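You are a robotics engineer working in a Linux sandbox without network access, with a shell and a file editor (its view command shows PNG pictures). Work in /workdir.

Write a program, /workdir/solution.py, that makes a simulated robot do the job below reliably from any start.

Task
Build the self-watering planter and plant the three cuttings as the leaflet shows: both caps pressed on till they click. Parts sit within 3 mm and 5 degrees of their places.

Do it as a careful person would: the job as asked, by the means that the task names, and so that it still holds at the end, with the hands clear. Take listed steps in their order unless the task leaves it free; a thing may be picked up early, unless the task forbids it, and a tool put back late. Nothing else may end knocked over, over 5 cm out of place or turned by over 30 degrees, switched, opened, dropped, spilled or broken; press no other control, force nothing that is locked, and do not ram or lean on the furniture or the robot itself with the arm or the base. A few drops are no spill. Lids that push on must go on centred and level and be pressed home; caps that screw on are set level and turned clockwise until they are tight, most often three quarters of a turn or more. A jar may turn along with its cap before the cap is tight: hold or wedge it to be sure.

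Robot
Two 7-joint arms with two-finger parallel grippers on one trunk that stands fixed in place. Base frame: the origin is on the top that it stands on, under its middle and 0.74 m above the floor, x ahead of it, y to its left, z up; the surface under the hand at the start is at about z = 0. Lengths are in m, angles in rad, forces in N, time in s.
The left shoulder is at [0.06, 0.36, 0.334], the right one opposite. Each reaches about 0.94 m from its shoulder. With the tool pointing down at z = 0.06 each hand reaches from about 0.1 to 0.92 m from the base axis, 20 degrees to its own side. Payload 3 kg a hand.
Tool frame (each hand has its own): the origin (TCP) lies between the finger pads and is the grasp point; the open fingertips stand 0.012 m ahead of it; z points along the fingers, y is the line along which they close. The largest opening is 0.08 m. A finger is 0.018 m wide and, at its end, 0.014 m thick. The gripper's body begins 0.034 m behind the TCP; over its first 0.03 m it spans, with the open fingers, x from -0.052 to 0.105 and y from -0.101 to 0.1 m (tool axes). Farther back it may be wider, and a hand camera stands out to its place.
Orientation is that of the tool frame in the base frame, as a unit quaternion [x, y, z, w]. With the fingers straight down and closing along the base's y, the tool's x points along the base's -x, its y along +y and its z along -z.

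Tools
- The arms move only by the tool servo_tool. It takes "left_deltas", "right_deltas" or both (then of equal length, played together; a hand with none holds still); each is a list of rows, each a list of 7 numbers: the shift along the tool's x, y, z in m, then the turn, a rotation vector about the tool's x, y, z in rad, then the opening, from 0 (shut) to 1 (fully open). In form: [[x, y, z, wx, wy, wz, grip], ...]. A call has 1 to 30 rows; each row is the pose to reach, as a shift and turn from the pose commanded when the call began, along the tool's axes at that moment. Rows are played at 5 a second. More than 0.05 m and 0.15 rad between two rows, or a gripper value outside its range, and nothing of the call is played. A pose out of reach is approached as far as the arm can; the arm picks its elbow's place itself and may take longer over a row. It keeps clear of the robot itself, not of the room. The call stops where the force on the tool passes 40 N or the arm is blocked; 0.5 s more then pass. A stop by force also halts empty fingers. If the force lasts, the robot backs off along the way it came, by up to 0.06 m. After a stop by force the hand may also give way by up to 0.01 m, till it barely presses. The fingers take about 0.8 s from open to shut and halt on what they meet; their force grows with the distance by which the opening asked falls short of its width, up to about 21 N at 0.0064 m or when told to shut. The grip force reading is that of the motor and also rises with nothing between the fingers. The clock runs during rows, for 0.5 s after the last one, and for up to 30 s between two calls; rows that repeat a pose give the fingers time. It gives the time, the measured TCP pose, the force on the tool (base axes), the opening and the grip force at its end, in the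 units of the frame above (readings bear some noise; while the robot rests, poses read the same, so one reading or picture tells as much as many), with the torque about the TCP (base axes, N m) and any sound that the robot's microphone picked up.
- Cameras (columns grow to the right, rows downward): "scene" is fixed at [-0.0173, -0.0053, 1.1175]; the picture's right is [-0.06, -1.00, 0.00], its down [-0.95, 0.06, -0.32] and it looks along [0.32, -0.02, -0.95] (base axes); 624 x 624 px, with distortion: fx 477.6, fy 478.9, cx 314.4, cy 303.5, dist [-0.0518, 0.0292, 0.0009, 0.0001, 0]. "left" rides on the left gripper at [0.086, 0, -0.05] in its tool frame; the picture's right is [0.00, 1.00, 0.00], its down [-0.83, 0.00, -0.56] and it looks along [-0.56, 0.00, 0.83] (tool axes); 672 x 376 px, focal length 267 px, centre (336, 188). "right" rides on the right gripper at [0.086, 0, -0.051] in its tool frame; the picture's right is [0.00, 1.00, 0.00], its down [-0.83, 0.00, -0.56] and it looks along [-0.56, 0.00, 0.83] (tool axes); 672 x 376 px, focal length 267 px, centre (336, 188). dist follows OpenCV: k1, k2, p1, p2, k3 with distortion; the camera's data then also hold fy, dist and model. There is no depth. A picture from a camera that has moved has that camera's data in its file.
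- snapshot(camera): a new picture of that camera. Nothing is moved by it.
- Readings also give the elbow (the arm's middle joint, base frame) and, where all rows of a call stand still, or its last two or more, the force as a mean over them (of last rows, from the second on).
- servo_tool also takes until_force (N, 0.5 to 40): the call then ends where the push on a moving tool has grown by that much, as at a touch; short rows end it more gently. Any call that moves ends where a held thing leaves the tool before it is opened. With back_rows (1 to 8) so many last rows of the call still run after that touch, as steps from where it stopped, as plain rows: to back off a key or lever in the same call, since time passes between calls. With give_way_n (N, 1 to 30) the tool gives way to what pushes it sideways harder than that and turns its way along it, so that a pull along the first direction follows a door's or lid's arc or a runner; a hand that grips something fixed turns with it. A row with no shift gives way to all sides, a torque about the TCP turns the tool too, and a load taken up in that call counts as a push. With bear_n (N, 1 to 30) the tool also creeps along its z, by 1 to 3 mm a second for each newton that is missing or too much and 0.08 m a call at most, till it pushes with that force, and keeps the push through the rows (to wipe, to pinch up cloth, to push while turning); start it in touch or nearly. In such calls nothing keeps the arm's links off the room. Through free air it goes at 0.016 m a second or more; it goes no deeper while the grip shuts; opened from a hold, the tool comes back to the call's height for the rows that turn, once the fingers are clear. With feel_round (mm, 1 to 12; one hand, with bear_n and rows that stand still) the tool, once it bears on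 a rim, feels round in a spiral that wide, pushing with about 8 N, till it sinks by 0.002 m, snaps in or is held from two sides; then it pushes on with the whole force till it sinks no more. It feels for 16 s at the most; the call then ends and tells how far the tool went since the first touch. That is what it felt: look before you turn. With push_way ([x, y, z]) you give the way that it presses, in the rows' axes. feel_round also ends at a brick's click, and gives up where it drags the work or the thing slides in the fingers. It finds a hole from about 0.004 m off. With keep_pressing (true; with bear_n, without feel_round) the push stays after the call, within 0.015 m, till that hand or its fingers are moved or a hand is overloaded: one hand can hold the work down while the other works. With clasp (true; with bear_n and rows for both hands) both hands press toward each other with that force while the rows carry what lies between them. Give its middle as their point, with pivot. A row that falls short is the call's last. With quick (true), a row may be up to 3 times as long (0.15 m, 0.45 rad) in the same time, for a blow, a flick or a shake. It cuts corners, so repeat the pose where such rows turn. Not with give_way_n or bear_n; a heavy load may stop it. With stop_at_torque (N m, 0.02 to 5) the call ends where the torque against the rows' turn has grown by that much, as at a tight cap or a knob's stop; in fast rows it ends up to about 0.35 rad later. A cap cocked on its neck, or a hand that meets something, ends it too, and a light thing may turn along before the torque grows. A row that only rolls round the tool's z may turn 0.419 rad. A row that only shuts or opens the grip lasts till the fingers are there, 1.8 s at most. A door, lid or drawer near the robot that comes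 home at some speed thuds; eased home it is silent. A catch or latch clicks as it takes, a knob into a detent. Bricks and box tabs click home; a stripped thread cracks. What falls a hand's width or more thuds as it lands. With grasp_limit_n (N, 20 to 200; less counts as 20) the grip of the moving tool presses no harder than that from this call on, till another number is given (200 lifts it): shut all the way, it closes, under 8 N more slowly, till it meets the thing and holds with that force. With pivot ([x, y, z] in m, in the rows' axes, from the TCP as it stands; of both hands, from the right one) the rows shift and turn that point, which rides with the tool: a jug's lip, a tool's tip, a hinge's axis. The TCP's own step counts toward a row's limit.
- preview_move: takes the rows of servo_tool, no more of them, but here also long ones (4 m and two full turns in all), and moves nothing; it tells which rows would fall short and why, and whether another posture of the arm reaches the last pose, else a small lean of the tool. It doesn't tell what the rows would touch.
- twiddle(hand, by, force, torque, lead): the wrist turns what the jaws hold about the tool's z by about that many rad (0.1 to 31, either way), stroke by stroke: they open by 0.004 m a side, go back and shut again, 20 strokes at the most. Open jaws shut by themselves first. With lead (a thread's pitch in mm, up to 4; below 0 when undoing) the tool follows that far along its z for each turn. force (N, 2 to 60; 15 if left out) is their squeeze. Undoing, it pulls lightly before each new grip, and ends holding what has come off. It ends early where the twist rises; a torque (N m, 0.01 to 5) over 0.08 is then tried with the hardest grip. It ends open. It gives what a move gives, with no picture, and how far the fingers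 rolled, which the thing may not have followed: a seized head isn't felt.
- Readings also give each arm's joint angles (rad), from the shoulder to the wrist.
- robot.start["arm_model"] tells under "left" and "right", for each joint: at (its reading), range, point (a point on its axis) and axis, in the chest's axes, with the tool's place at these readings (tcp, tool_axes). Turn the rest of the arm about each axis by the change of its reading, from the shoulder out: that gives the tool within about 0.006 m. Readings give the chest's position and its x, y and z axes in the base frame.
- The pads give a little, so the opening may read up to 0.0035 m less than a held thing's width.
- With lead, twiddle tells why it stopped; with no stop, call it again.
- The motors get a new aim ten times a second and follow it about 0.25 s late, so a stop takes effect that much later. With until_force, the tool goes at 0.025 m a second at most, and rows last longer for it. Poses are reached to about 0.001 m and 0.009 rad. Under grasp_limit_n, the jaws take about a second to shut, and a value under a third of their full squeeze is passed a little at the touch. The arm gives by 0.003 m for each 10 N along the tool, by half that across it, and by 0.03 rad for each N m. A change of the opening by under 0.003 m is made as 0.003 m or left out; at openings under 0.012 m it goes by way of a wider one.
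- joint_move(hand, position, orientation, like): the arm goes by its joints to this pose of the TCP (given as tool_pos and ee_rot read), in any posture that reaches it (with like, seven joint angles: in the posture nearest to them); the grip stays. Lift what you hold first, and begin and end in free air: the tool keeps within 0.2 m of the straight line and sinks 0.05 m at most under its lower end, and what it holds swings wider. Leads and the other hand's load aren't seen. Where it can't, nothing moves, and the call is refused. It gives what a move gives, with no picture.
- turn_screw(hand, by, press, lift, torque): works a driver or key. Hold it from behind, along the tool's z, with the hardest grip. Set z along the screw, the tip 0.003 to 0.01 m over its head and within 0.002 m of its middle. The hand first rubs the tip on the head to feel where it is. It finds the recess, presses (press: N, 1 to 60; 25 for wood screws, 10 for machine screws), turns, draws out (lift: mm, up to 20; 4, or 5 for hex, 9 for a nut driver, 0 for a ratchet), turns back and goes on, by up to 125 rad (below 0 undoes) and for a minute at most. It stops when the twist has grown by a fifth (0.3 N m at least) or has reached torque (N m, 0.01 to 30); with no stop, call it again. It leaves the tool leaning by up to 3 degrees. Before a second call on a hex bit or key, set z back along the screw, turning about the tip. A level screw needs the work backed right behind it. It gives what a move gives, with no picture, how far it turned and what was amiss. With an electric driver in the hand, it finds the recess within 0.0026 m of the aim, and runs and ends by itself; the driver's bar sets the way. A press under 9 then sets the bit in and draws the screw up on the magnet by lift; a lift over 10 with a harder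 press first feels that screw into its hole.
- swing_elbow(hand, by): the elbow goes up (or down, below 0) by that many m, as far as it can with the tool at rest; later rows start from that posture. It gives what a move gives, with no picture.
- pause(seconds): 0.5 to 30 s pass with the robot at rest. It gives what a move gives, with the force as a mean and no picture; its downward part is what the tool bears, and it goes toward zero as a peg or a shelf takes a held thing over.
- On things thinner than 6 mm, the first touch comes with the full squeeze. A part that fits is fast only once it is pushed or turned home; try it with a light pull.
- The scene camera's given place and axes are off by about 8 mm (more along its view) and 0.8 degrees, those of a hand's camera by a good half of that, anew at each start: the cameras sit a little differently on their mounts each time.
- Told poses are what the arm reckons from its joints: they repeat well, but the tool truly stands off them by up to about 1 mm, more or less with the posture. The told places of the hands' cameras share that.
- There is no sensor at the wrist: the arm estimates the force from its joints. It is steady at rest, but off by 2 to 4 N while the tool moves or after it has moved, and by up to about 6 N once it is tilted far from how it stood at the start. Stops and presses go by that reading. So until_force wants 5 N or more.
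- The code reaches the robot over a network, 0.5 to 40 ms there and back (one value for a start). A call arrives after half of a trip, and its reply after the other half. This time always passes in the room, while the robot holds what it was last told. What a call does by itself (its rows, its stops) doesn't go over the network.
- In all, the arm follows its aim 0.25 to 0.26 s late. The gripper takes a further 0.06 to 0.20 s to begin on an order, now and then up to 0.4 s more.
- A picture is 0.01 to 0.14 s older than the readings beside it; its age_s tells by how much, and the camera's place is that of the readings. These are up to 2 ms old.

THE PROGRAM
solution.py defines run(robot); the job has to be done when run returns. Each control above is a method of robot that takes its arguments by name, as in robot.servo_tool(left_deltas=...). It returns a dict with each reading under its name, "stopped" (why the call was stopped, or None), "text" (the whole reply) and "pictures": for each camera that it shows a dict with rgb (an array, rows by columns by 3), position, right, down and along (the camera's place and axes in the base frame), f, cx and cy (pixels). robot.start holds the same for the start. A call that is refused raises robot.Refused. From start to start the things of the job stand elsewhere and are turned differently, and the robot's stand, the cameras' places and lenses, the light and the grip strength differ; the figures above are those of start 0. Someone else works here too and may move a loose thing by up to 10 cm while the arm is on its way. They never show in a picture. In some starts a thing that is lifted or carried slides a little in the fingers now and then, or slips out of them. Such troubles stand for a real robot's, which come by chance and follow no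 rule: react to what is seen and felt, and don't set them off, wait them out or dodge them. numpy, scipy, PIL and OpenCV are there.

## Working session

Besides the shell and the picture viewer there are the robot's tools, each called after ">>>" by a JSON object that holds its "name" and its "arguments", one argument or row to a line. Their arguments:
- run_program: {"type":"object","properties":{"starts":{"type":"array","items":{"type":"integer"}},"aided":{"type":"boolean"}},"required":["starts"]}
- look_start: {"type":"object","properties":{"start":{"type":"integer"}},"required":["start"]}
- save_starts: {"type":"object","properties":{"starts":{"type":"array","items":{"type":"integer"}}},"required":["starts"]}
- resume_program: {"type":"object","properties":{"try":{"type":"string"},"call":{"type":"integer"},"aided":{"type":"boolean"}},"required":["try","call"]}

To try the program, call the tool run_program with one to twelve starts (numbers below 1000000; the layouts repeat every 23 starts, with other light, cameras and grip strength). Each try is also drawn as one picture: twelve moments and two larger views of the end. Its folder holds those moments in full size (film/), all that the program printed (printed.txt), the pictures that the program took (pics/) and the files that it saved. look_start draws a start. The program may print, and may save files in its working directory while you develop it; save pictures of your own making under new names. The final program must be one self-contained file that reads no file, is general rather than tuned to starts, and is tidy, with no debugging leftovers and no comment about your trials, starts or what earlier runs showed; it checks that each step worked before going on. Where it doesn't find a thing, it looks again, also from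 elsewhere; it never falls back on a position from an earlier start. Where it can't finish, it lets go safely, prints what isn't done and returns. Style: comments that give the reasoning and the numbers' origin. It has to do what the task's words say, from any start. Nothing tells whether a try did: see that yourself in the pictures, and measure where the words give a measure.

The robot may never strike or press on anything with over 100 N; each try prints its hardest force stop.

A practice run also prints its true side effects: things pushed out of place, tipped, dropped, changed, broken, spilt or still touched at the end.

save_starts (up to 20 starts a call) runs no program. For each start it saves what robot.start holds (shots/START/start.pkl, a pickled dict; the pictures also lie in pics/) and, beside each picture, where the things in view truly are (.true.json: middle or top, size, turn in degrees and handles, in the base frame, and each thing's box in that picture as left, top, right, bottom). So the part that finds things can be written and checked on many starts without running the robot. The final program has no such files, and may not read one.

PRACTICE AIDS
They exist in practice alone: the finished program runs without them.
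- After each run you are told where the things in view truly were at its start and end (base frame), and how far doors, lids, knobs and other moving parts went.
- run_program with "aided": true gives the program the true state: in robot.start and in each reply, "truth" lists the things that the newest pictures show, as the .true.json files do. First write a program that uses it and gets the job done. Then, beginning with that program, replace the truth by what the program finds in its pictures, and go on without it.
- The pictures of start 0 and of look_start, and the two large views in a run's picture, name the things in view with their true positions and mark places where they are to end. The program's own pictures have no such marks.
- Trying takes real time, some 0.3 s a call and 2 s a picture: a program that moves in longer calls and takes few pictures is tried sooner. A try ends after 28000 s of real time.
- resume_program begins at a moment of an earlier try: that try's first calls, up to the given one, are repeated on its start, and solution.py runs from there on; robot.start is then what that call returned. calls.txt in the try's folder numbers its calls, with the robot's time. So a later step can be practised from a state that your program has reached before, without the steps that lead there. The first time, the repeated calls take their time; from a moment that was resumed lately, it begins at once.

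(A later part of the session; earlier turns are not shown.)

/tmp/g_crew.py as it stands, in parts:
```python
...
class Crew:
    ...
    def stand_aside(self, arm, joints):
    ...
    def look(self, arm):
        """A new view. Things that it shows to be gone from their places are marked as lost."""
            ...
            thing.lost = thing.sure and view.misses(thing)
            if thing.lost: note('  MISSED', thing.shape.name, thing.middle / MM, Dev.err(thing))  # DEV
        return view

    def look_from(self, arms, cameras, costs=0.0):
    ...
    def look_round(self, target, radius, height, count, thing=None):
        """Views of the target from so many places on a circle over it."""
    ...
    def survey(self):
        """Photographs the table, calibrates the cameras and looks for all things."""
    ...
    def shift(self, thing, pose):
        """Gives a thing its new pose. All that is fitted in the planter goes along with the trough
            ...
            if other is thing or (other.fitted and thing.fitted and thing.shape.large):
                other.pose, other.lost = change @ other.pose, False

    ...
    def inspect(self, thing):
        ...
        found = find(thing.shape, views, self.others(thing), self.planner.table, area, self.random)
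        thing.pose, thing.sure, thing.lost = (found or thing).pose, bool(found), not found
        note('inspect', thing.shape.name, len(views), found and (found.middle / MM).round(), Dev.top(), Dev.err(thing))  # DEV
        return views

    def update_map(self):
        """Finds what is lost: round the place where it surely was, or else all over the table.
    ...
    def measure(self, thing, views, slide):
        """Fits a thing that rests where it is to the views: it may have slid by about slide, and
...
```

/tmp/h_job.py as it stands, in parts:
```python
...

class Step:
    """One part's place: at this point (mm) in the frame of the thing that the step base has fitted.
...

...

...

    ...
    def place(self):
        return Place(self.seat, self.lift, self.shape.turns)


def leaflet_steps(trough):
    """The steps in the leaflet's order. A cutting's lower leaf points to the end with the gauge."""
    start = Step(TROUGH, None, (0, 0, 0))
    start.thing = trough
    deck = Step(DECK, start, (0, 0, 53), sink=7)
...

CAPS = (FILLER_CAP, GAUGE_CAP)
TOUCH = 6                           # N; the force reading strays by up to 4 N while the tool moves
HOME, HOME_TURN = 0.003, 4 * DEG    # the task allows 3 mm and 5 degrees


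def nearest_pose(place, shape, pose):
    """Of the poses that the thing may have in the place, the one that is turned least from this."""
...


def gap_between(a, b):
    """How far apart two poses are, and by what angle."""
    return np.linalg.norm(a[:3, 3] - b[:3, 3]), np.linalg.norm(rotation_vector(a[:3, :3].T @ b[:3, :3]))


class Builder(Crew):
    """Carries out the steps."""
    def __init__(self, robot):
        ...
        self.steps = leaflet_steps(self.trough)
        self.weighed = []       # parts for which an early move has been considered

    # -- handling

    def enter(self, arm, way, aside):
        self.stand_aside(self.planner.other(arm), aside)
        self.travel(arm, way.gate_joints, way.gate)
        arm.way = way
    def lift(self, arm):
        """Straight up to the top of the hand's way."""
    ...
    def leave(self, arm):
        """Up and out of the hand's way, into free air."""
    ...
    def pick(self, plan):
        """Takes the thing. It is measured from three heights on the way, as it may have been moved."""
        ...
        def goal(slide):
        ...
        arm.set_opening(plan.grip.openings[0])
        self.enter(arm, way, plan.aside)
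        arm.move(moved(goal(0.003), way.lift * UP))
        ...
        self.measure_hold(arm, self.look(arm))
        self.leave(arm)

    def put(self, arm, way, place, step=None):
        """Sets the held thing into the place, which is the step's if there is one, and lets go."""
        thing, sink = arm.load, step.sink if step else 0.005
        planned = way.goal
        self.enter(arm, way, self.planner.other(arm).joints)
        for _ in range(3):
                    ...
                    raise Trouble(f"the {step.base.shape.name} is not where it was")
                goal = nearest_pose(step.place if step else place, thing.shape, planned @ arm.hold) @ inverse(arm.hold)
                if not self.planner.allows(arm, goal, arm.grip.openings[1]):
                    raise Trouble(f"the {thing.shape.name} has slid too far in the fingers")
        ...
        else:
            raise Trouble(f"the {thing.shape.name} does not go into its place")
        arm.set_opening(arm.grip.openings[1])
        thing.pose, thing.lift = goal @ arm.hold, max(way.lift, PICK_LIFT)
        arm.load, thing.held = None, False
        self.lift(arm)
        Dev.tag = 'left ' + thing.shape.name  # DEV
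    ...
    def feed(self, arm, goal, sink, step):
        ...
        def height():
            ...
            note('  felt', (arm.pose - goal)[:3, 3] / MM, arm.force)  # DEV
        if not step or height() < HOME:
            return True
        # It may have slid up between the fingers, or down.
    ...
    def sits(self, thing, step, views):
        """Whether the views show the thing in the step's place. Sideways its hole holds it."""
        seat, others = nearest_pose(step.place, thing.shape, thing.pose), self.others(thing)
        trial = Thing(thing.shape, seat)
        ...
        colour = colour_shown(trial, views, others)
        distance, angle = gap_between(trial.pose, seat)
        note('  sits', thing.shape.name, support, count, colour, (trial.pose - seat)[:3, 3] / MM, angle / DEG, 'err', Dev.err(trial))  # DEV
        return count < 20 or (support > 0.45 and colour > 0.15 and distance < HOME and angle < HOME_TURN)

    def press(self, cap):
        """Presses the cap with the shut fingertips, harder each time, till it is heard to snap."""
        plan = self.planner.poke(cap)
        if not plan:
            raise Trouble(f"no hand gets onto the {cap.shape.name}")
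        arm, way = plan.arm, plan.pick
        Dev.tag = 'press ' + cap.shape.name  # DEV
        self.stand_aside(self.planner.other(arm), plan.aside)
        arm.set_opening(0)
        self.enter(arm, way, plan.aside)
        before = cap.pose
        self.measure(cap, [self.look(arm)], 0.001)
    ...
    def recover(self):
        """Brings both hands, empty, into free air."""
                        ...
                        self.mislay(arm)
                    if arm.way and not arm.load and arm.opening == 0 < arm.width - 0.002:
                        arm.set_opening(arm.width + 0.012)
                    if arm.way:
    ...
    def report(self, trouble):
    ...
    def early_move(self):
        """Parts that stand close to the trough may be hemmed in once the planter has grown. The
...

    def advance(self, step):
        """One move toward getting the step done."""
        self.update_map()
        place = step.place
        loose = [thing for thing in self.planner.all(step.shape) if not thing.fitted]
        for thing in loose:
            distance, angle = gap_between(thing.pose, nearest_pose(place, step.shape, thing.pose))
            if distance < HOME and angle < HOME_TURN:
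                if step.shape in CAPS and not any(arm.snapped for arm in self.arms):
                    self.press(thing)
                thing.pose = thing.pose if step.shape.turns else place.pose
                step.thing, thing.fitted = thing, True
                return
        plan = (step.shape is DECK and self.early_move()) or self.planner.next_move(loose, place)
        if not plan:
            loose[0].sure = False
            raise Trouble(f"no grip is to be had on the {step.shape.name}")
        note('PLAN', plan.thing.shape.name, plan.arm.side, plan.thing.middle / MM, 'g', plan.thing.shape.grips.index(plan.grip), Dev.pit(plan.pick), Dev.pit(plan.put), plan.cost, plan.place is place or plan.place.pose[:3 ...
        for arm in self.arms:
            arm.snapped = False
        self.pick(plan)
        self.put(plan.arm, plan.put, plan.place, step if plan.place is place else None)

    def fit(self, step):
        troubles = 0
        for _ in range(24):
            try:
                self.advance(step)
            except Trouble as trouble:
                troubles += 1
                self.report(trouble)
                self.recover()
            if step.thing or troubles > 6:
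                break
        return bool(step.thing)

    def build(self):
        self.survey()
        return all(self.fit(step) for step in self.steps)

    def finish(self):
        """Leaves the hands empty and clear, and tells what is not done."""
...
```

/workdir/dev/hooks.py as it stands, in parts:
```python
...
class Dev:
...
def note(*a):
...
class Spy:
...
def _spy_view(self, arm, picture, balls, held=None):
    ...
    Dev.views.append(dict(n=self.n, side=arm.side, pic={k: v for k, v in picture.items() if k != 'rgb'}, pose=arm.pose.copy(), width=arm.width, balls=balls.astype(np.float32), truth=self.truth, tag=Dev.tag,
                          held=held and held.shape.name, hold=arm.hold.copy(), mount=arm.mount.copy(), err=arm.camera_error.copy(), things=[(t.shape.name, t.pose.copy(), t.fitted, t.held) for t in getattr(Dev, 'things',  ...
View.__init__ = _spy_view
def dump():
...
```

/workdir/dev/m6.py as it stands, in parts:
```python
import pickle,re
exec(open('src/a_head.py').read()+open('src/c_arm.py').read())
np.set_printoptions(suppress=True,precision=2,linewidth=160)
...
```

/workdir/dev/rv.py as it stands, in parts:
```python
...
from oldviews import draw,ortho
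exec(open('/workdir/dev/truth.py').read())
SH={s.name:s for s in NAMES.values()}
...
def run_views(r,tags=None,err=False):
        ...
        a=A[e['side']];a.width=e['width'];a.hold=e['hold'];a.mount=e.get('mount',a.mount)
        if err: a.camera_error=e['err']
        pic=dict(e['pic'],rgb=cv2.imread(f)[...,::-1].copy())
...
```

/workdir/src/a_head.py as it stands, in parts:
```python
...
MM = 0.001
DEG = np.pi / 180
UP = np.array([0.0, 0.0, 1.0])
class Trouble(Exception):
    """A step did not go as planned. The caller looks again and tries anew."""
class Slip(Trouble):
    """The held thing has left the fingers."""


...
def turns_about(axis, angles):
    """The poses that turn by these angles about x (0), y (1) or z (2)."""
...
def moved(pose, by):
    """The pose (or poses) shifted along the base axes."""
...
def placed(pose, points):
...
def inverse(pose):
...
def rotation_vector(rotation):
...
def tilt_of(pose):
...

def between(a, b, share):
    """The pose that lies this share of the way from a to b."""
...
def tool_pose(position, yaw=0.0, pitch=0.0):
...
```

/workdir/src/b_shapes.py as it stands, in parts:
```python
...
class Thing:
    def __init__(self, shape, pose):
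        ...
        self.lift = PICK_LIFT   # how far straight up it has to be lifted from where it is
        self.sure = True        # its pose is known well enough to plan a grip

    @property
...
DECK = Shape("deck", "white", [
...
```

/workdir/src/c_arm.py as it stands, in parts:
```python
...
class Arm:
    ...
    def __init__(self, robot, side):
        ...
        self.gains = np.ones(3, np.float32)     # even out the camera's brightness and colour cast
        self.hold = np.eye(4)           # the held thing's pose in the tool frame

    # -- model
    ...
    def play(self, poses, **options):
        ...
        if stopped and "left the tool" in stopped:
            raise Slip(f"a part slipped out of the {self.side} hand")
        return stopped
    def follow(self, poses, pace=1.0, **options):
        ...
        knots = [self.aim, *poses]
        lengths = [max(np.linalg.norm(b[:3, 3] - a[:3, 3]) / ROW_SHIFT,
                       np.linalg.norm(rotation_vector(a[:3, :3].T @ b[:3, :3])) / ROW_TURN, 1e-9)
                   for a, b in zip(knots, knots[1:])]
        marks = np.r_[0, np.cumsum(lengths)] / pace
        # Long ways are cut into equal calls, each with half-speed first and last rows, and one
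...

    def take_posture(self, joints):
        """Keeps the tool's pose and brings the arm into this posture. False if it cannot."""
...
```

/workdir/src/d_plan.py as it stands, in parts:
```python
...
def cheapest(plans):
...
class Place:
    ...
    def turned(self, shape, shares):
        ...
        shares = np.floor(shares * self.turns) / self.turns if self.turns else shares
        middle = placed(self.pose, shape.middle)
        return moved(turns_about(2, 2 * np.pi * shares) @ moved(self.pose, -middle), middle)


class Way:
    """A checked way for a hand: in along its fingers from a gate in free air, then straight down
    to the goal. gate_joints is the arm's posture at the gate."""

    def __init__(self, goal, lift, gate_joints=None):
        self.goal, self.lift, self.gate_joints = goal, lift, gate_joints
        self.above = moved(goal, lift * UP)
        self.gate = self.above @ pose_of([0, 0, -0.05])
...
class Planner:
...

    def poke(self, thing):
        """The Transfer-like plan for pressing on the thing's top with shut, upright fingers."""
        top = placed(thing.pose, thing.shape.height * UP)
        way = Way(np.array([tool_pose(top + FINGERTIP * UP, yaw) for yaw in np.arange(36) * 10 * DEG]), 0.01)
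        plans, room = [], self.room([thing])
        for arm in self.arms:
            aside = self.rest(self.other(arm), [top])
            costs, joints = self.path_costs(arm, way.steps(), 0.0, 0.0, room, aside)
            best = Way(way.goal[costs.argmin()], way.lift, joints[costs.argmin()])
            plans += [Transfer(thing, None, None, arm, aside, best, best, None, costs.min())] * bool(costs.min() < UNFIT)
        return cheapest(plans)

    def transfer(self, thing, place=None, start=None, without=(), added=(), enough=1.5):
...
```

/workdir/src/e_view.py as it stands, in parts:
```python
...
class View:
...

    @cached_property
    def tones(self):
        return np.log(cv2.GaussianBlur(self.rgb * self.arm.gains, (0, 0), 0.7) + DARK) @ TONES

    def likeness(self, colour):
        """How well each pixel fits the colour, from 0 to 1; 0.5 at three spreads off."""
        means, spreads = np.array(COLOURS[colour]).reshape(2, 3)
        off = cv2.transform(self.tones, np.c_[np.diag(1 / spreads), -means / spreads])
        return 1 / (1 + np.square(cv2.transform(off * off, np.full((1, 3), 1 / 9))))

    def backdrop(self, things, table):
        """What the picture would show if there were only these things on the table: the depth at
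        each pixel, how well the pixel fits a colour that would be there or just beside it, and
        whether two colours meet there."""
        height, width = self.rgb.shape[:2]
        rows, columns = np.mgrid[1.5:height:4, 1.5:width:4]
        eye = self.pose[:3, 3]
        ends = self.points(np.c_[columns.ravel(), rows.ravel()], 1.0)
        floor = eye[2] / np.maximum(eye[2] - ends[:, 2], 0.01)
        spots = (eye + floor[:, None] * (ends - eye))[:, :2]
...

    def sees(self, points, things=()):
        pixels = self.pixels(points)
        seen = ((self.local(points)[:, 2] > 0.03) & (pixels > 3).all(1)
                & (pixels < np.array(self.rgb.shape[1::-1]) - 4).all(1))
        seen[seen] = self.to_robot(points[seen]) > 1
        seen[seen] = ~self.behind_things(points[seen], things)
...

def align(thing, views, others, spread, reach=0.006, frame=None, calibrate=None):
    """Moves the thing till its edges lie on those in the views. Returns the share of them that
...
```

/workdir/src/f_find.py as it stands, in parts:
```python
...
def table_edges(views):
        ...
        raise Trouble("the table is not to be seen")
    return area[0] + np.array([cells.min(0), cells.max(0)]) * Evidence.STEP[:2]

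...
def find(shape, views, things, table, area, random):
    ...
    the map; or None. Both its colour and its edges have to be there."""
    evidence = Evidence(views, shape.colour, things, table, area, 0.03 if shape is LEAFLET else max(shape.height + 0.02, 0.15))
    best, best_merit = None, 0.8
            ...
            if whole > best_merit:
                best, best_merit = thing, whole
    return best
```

```bash
cd /workdir; cat > /tmp/ed.py <<'EOF'
import re
def sub(fn, a, b, n=1):
    s=open(fn).read(); assert s.count(a)>=1, (fn,a); assert n!=1 or s.count(a)==1, ('multi',fn,a); open(fn,'w').write(s.replace(a,b))
EOF
cp /tmp/ed.py dev/ed.py
mkdir -p /tmp/new; cp src/*.py /tmp/new/; cp /tmp/g_crew.py /tmp/h_job.py /tmp/new/; cd /tmp/new
cat > /tmp/e1.py <<'EOF'
import sys; sys.path.insert(0,'/workdir/dev')
from ed import sub
sub('a_head.py','''    """The held thing has left the fingers."""
''','''    """The held thing has left this arm's fingers."""

    def __init__(self, arm):
        super().__init__(f"a part slipped out of the {arm.side} hand")
        self.arm = arm
''')
sub('a_head.py','''def between(a, b, share):''','''def gap_between(a, b):
    """How far apart two poses are, and by what angle."""
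    return np.linalg.norm(a[:3, 3] - b[:3, 3]), np.linalg.norm(rotation_vector(a[:3, :3].T @ b[:3, :3]))


def between(a, b, share):''')
sub('h_job.py','''def gap_between(a, b):
    """How far apart two poses are, and by what angle."""
    return np.linalg.norm(a[:3, 3] - b[:3, 3]), np.linalg.norm(rotation_vector(a[:3, :3].T @ b[:3, :3]))


''','')
sub('b_shapes.py','''        self.sure = True        # its pose is known well enough to plan a grip
''','''        self.lost = False       # it is not where its pose says
        self.sure = True        # its pose is, or was till it was lost, good enough to plan a grip
        self.clicked = False    # a cap that was heard to snap on
        self.presses = 0        # how often a cap was pressed in vain since it was set on
''')
sub('c_arm.py','''            raise Slip(f"a part slipped out of the {self.side} hand")''','''            raise Slip(self)''')
sub('c_arm.py','''        self.hold = np.eye(4)           # the held thing's pose in the tool frame
''','''        self.way = None                 # the Way that the hand is on; None in free air
        self.load = self.grip = self.origin = None      # the held thing, its Grip, the Place it came from
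        self.hold = np.eye(4)           # the held thing's pose in the tool frame
''')
sub('c_arm.py','''        lengths = [max(np.linalg.norm(b[:3, 3] - a[:3, 3]) / ROW_SHIFT,
                       np.linalg.norm(rotation_vector(a[:3, :3].T @ b[:3, :3])) / ROW_TURN, 1e-9)
                   for a, b in zip(knots, knots[1:])]
''','''        lengths = [max(*np.divide(gap_between(a, b), (ROW_SHIFT, ROW_TURN)), 1e-9) for a, b in zip(knots, knots[1:])]
''')
sub('c_arm.py','''    def take_posture(self, joints):''','''    def lower(self, by, stride, force):
        """Straight down, by stride a row, till the tool is pushed with force. True if it was."""
        count = int(np.ceil(by / stride))
        poses = [moved(self.aim, -by * k / count * UP) for k in range(1, count + 1)]
        return any(self.play(poses[first:first + ROWS_PER_CALL], until_force=force)
                   for first in range(0, count, ROWS_PER_CALL))

    def take_posture(self, joints):''')
sub('d_plan.py','''    def poke(self, thing):
        """The Transfer-like plan for pressing on the thing's top with shut, upright fingers."""
        top = placed(thing.pose, thing.shape.height * UP)
        way = Way(np.array([tool_pose(top + FINGERTIP * UP, yaw) for yaw in np.arange(36) * 10 * DEG]), 0.01)
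        plans, room = [], self.room([thing])
        for arm in self.arms:
            aside = self.rest(self.other(arm), [top])
            costs, joints = self.path_costs(arm, way.steps(), 0.0, 0.0, room, aside)
            best = Way(way.goal[costs.argmin()], way.lift, joints[costs.argmin()])
            plans += [Transfer(thing, None, None, arm, aside, best, best, None, costs.min())] * bool(costs.min() < UNFIT)
        return cheapest(plans)
''','''    def best_way(self, arm, goals, lift, opening, thing, aside):
        """The cheapest Way to one of these tool poses at the thing, or None."""
        costs, joints = self.path_costs(arm, Way(goals, lift).steps(), 0.0, opening, self.room([thing]), aside)
        best = costs.argmin()
        return Way(goals[best], lift, joints[best], costs[best]) if costs[best] < UNFIT else None

    def poke(self, thing):
        """The arm, its Way and the other arm's posture for pressing on the thing's top with shut,
        upright fingers."""
        top = placed(thing.pose, thing.shape.height * UP)
        goals = np.array([tool_pose(top + FINGERTIP * UP, yaw) for yaw in np.arange(36) * 10 * DEG])
        asides = [self.rest(self.other(arm), [top]) for arm in self.arms]
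        ways = [self.best_way(arm, goals, 0.01, 0.0, thing, aside) for arm, aside in zip(self.arms, asides)]
        if not any(ways):
            raise Trouble(f"no hand gets onto the {thing.shape.name}")
        best = ways.index(cheapest(ways))
        return self.arms[best], ways[best], asides[best]

    def way_down(self, arm, place):
        """The Way by which the arm brings its load to the place as it holds it now, or None."""
        goals = place.turned(arm.load.shape, np.arange(72) / 72) @ inverse(arm.hold)
        return self.best_way(arm, goals, place.lift, arm.grip.openings[1], arm.load, self.other(arm).joints)

    def allows(self, pose, opening):
        """Whether a hand with this pose is clear of things and table, if only just."""
        return min(hand_to_points(pose[None], opening, self.room().data)[0],
                   hand_to_table(pose[None], opening)[0] / 2) > -0.006
''')
sub('d_plan.py','''    def __init__(self, goal, lift, gate_joints=None):
        self.goal, self.lift, self.gate_joints = goal, lift, gate_joints
''','''    def __init__(self, goal, lift, gate_joints=None, cost=0.0):
        self.goal, self.lift, self.gate_joints, self.cost = goal, lift, gate_joints, cost
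''')
sub('d_plan.py','''        middle = placed(self.pose, shape.middle)
        return moved(turns_about(2, 2 * np.pi * shares) @ moved(self.pose, -middle), middle)
''','''        middle = placed(self.pose, shape.middle)
        return moved(turns_about(2, 2 * np.pi * shares) @ moved(self.pose, -middle), middle)

    def nearest(self, shape, pose):
        """Of its poses, the one that is turned least from this."""
        poses = self.turned(shape, np.arange(1440) / 1440)
        return poses[np.sum(poses[:, :3, :3] * pose[:3, :3], (1, 2)).argmax()]
''')
sub('e_view.py','''    def sees(self, points, things=()):
        pixels = self.pixels(points)
        seen = ((self.local(points)[:, 2] > 0.03) & (pixels > 3).all(1)
                & (pixels < np.array(self.rgb.shape[1::-1]) - 4).all(1))
        seen[seen]''','''    @cached_property
    def bare(self):
        """1 where the picture shows nothing but the table for 2 px around."""
        return cv2.erode((self.likeness("table") > 0.5).astype(np.float32), np.ones((5, 5)))

    def misses(self, thing):
        """Whether the picture shows the bare table where much of the thing should be."""
        probes = placed(thing.pose, thing.shape.probes)
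        pixels = self.pixels(probes[self.frames(probes)])
        return len(pixels) > len(probes) / 2 and self.sample(self.bare, pixels[None]).mean() > 0.4

    def frames(self, points):
        pixels = self.pixels(points)
        return ((self.local(points)[:, 2] > 0.03) & (pixels > 3).all(1)
                & (pixels < np.array(self.rgb.shape[1::-1]) - 4).all(1))

    def sees(self, points, things=()):
        seen = self.frames(points)
        seen[seen]''')
sub('e_view.py','''def align(thing, views, others, spread''','''def colour_shown(thing, views, others):
    """How well the views show the thing's colour where they see it, from 0 to 1; 1 if they do not."""
    probes, fits = placed(thing.pose, thing.shape.probes), []
    for view in views:
        pixels = view.pixels(probes[view.sees(probes, others + [view.held] * bool(view.held))])
        fits += list(view.sample(view.likeness(thing.shape.colour), pixels[None])[0]) if len(pixels) else []
    return np.mean(fits) if len(fits) > 10 else 1.0


def align(thing, views, others, spread''')
sub('f_find.py','''0.03 if shape is LEAFLET else max(shape.height + 0.02, 0.15))''','''0.03 if shape is LEAFLET else max(shape.height + 0.08, 0.15))''')
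sub('f_find.py','''                best, best_merit = thing, whole
    return best''','''                best, best_merit = thing, whole
    if best:
        # From afar, only plain cases are taken for sure. Leaves and the clear cap's mouth need a close look.
        best.sure = shape.large or (best_merit > 1.3 and tilt_of(best.pose) < 0.01 and shape not in (CUTTING, GAUGE_CAP))
    return best''')
sub('f_find.py','''    return area[0] + np.array([cells.min(0), cells.max(0)]) * Evidence.STEP[:2]''','''    corners = area[0] + np.array([cells.min(0), cells.max(0)]) * Evidence.STEP[:2]
    corners[0, 0] = min(corners[0, 0], -0.03)       # the near edge lies behind the robot's feet
    return corners''')
sub('g_crew.py','''                other.pose, other.lost = change @ other.pose, False''','''                other.pose, other.lost, other.sure = change @ other.pose, False, True''')
sub('g_crew.py','''        thing.pose, thing.sure, thing.lost = (found or thing).pose, bool(found), not found
''','''        thing.lost = not found
        if found:
            self.shift(thing, found.pose)
''')
sub('g_crew.py','''Dev.err(thing))  # DEV
        return views
''','''Dev.err(thing))  # DEV
''')
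h='h_job.py'
s=open(h).read()
a=s.index('def nearest_pose');b=s.index('class Builder');s=s[:a]+s[b:]
s=s.replace('nearest_pose(step.place if step else place, thing.shape, planned @ arm.hold)','(step.place if step else place).nearest(thing.shape, way.goal @ arm.hold)').replace('nearest_pose(step.place, thing.shape, thing.pose)','step.place.nearest(thing.shape, thing.pose)')
a=s.index('    def advance');b=s.index('    def finish')
s=s[:a]+'''    def advance(self, step):
        """One move toward getting the step done; or, if a part is in its place, the step's end."""
        place = step.place
        loose = [thing for thing in self.planner.all(step.shape) if not thing.fitted]
        for thing in loose:
            if step.holds(thing) and thing.presses < 2:
                if step.shape in CAPS and not thing.clicked:
                    self.press(thing)
                thing.pose = thing.pose if step.shape.turns else place.pose
                step.thing, thing.fitted = thing, True
                return
        plan = (step.shape is DECK and self.early_move()) or self.planner.next_move(loose, place)
        if not plan:
            loose[0].sure = False
            raise Trouble(f"no grip is to be had on the {step.shape.name}")
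        note('PLAN', plan.thing.shape.name, plan.arm.side, plan.thing.middle / MM, 'g', plan.thing.shape.grips.index(plan.grip), Dev.pit(plan.pick), Dev.pit(plan.put), plan.cost, plan.place is place or plan.place.pose[:3, 3] / MM)  # DEV
        self.checked = False
        self.pick(plan)
        self.put(plan.arm, plan.put, plan.place, step if plan.place is place else None)

    def check(self):
        """Looks at the finished planter from all sides. What does not seem to sit gets a closer look."""
        Dev.tag = 'check'  # DEV
        views = self.look_round(self.trough.middle + 0.06 * UP, 0.2, 0.25, 4)
        self.measure(self.planner.all(DECK)[0], views, 0.001)
        for step in self.steps:
            step.thing.sure = step.shape is WICK or self.sits(step.thing, step, views)
        self.checked = True

    def build(self):
        self.survey()
        troubles = 0
        for _ in range(8 * len(self.steps)):
            try:
                self.update_map()
                for step in self.steps:
                    if step.thing and not step.holds(step.thing, 1.5):      # it has been knocked since
                        step.thing.fitted = step.thing.clicked = False
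                        step.thing = None
                step = next((step for step in self.steps if not step.thing), None)
                if step:
                    self.advance(step)
                elif self.checked:
                    return
                else:
                    self.check()
            except Trouble as trouble:
                troubles += 1
                if troubles > 20:
                    raise
                self.report(trouble)
                self.recover()

'''+s[b:]
open(h,'w').write(s)
sub(h,'''        return Place(self.seat, self.lift, self.shape.turns)
''','''        return Place(self.seat, self.lift, self.shape.turns)

    def holds(self, thing, leeway=1.0):
        """Whether the thing's pose is one that it may have here."""
        distance, angle = gap_between(thing.pose, self.place.nearest(self.shape, thing.pose))
        return distance < leeway * HOME and angle < leeway * HOME_TURN
''')
sub(h,'''CAPS = (FILLER_CAP, GAUGE_CAP)
TOUCH = 6                           # N; the force reading strays by up to 4 N while the tool moves
HOME, HOME_TURN = 0.003, 4 * DEG    # the task allows 3 mm and 5 degrees


''','')
sub(h,'''class Step:''','''CAPS = (FILLER_CAP, GAUGE_CAP)
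TOUCH = 6                           # N; the force reading strays by up to 4 N while the tool moves
HOME, HOME_TURN = 0.003, 4 * DEG    # the task allows 3 mm and 5 degrees


class Step:''')
sub(h,'''        distance, angle = gap_between(trial.pose, seat)
        note('  sits', thing.shape.name, support, count, colour, (trial.pose - seat)[:3, 3] / MM, angle / DEG, 'err', Dev.err(trial))  # DEV
        return count < 20 or (support > 0.45 and colour > 0.15 and distance < HOME and angle < HOME_TURN)''','''        note('  sits', thing.shape.name, support, count, colour, (trial.pose - seat)[:3, 3] / MM, gap_between(trial.pose, seat)[1] / DEG, 'err', Dev.err(trial))  # DEV
        return count < 20 or (support > 0.45 and colour > 0.15 and step.holds(trial))''')
sub(h,'''        self.weighed = []       # parts for which an early move has been considered
''','''        self.weighed = []       # parts for which an early move has been considered
        self.checked = False    # the whole planter has been looked at since the last move
''')
sub(h,'''        thing, sink = arm.load, step.sink if step else 0.005
        planned = way.goal
''','''        thing, sink = arm.load, step.sink if step else max(place.lift - HOVER, 0.005)
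''')
sub(h,'''self.planner.allows(arm, goal, arm.grip.openings[1])''','''self.planner.allows(goal, arm.grip.openings[1])''')
sub(h,'''        else:
            raise Trouble(f"the {thing.shape.name} does not go into its place")
''','''        else:
            step.base.thing.sure = False
            raise Trouble(f"the {thing.shape.name} does not go into its place")
''')
sub(h,'''        arm.load, thing.held = None, False
        self.lift(arm)''','''        arm.load, thing.held, thing.clicked, thing.presses = None, False, arm.snapped, 0
        self.lift(arm)''')
sub(h,'''        if not step or height() < HOME:
            return True''','''        if not step or height() < HOME:
            return touched or not step''')
sub(h,'''        plan = self.planner.poke(cap)
        if not plan:
            raise Trouble(f"no hand gets onto the {cap.shape.name}")
        arm, way = plan.arm, plan.pick
        Dev.tag = 'press ' + cap.shape.name  # DEV
        self.stand_aside(self.planner.other(arm), plan.aside)
        arm.set_opening(0)
        self.enter(arm, way, plan.aside)
''','''        arm, way, aside = self.planner.poke(cap)
        Dev.tag = 'press ' + cap.shape.name  # DEV
        self.stand_aside(self.planner.other(arm), aside)
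        arm.set_opening(0)
        self.enter(arm, way)
''')
sub(h,'''        self.leave(arm)
        if not arm.snapped:
            raise''','''        cap.clicked, cap.presses = arm.snapped, cap.presses + (not arm.snapped)
        self.leave(arm)
        if not cap.clicked:
            raise''')
sub(h,'''    def enter(self, arm, way, aside):
        self.stand_aside(self.planner.other(arm), aside)
''','''    def enter(self, arm, way):
''')
sub(h,'self.enter(arm, way, plan.aside)','self.enter(arm, way)')
sub(h,'self.enter(arm, way, self.planner.other(arm).joints)','self.enter(arm, way)')
sub(h,'''                    if arm.way and not arm.load and arm.opening == 0 < arm.width - 0.002:
''','''                    if not arm.load and arm.width > arm.opening + 0.003:      # shut on something else
''')
EOF
python3 /tmp/e1.py; cat /tmp/s1.txt /tmp/s2.txt | tail -n +1 | wc -l
```

```text
18
```

```bash
cd /workdir; cp /tmp/new/*.py src/; git init -q . 2>/dev/null; cat > .gitignore <<'EOF'
runs
shots
pics
start0
*.pkl
EOF
cat >> dev/hooks.py <<'EOF'
Dev.top = lambda: ' '.join('%.2f/%.2f@%d,%d,%d/%d' % l for l in sorted(find.log, reverse=True)[:2])
EOF
sed -i "s/err=arm.camera_error.copy(), things/err=arm.camera_error.copy(), gains=arm.gains.copy(), things/; s/for t in getattr(Dev, 'things', lambda: \[\])()\]/for t in getattr(Dev, 'things', lambda: [])() if not t.lost]/" dev/hooks.py
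sed -i "s/        if err: a.camera_error=e\['err'\]/        if err: a.camera_error=e['err']\n        if 'gains' in e: a.gains=e['gains']/" dev/rv.py
cat > dev/r_run.py <<'EOF'
_run = run
def run(robot):
    t0 = time.process_time()
    try: _run(Spy(robot))
    except Exception: note(traceback.format_exc()); print(Dev.lines[-1][-900:])
    note('cpu', time.process_time() - t0); dump()
EOF
rm dev/r_aided.py; git add -A >/dev/null 2>&1; git -c user.name=a -c user.email=a@b commit -qm "crew and job rewritten" ; ./build dev/r_run.py; python3 -m pyflakes solution.py 2>&1 | head; cat dev/load.py; cat /tmp/s1.txt /tmp/s2.txt | tail -n +1 | grep -c .
```

```text
2206 solution.py
python3.13: No module named pyflakes
import glob,pickle,sys,os,time
for _f in sorted(glob.glob('/workdir/src/*.py')): exec(compile(open(_f).read(),_f,'exec'))
np.set_printoptions(suppress=True,precision=2,linewidth=170)
18bash: git: command not found
```

```bash
cd /workdir; rm -f .gitignore; mkdir -p bak; cp -r src bak/src_0030
echo ok
```

```text
ok
```

>>> {"name": "run_program", "arguments": {
  "starts": [0],
  "aided": true
}}

```text
start 0: the program ran to its end; ended at 1216 s after 686 calls; force stops 0; side effects: none; picture: runs/015_start0/film.png
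truly, at the start (base frame, m): planter deck middle [0.385, 0.39, 0.018], turned 0.0 degrees; wick middle [0.535, -0.271, 0.018], turned -102.0 degrees; inner pot middle [0.413, 0.265, 0.02], turned 162.0 degrees; pothos cutting middle [0.297, -0.449, 0.06], turned -25.0 degrees; wick middle [0.136, 0.099, 0.018], turned 10.0 degrees; inner pot middle [0.461, 0.163, 0.02], turned -11.0 degrees; pothos cutting middle [0.11, -0.223, 0.06], turned 83.0 degrees; wick middle [0.504, -0.218, 0.018], turned -107.0 degrees; inner pot middle [0.426, -0.023, 0.02], turned 39.0 degrees; pothos cutting middle [0.581, -0.32, 0.06], turned -90.0 degrees; gauge tube middle [0.5, -0.167, 0.048], turned 111.0 degrees; gauge float middle [0.235, -0.29, 0.058], turned -90.0 degrees; cane arch middle [0.415, -0.183, 0.092], turned -90.0 degrees; cane arch middle [0.415, -0.308, 0.092], turned -90.0 degrees; filler cap middle [0.102, 0.176, 0.01], turned -109.0 degrees; gauge cap middle [0.397, 0.52, 0.015], turned 97.0 degrees
truly, at the end (base frame, m): planter deck middle [0.295, 0.1, 0.071], turned -90.0 degrees; inner pot middle [0.287, 0.216, 0.06], turned 80.0 degrees; pothos cutting middle [0.287, 0.033, 0.104], turned -92.0 degrees; inner pot middle [0.288, 0.124, 0.06], turned -46.0 degrees; pothos cutting middle [0.288, 0.215, 0.104], turned -90.0 degrees; inner pot middle [0.287, 0.034, 0.06], turned 118.0 degrees; pothos cutting middle [0.288, 0.121, 0.104], turned -88.0 degrees; gauge tube middle [0.268, -0.04, 0.056], turned -43.0 degrees; cane arch middle [0.341, 0.205, 0.152], turned -90.0 degrees; cane arch middle [0.339, 0.065, 0.153], turned -90.0 degrees; filler cap middle [0.323, -0.04, 0.077], turned 52.0 degrees; gauge cap middle [0.268, -0.04, 0.114], turned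 -14.0 degrees
Trouble: the right arm finds no free way.
Trouble: the right arm finds no free way.
The planter is built and planted.
```

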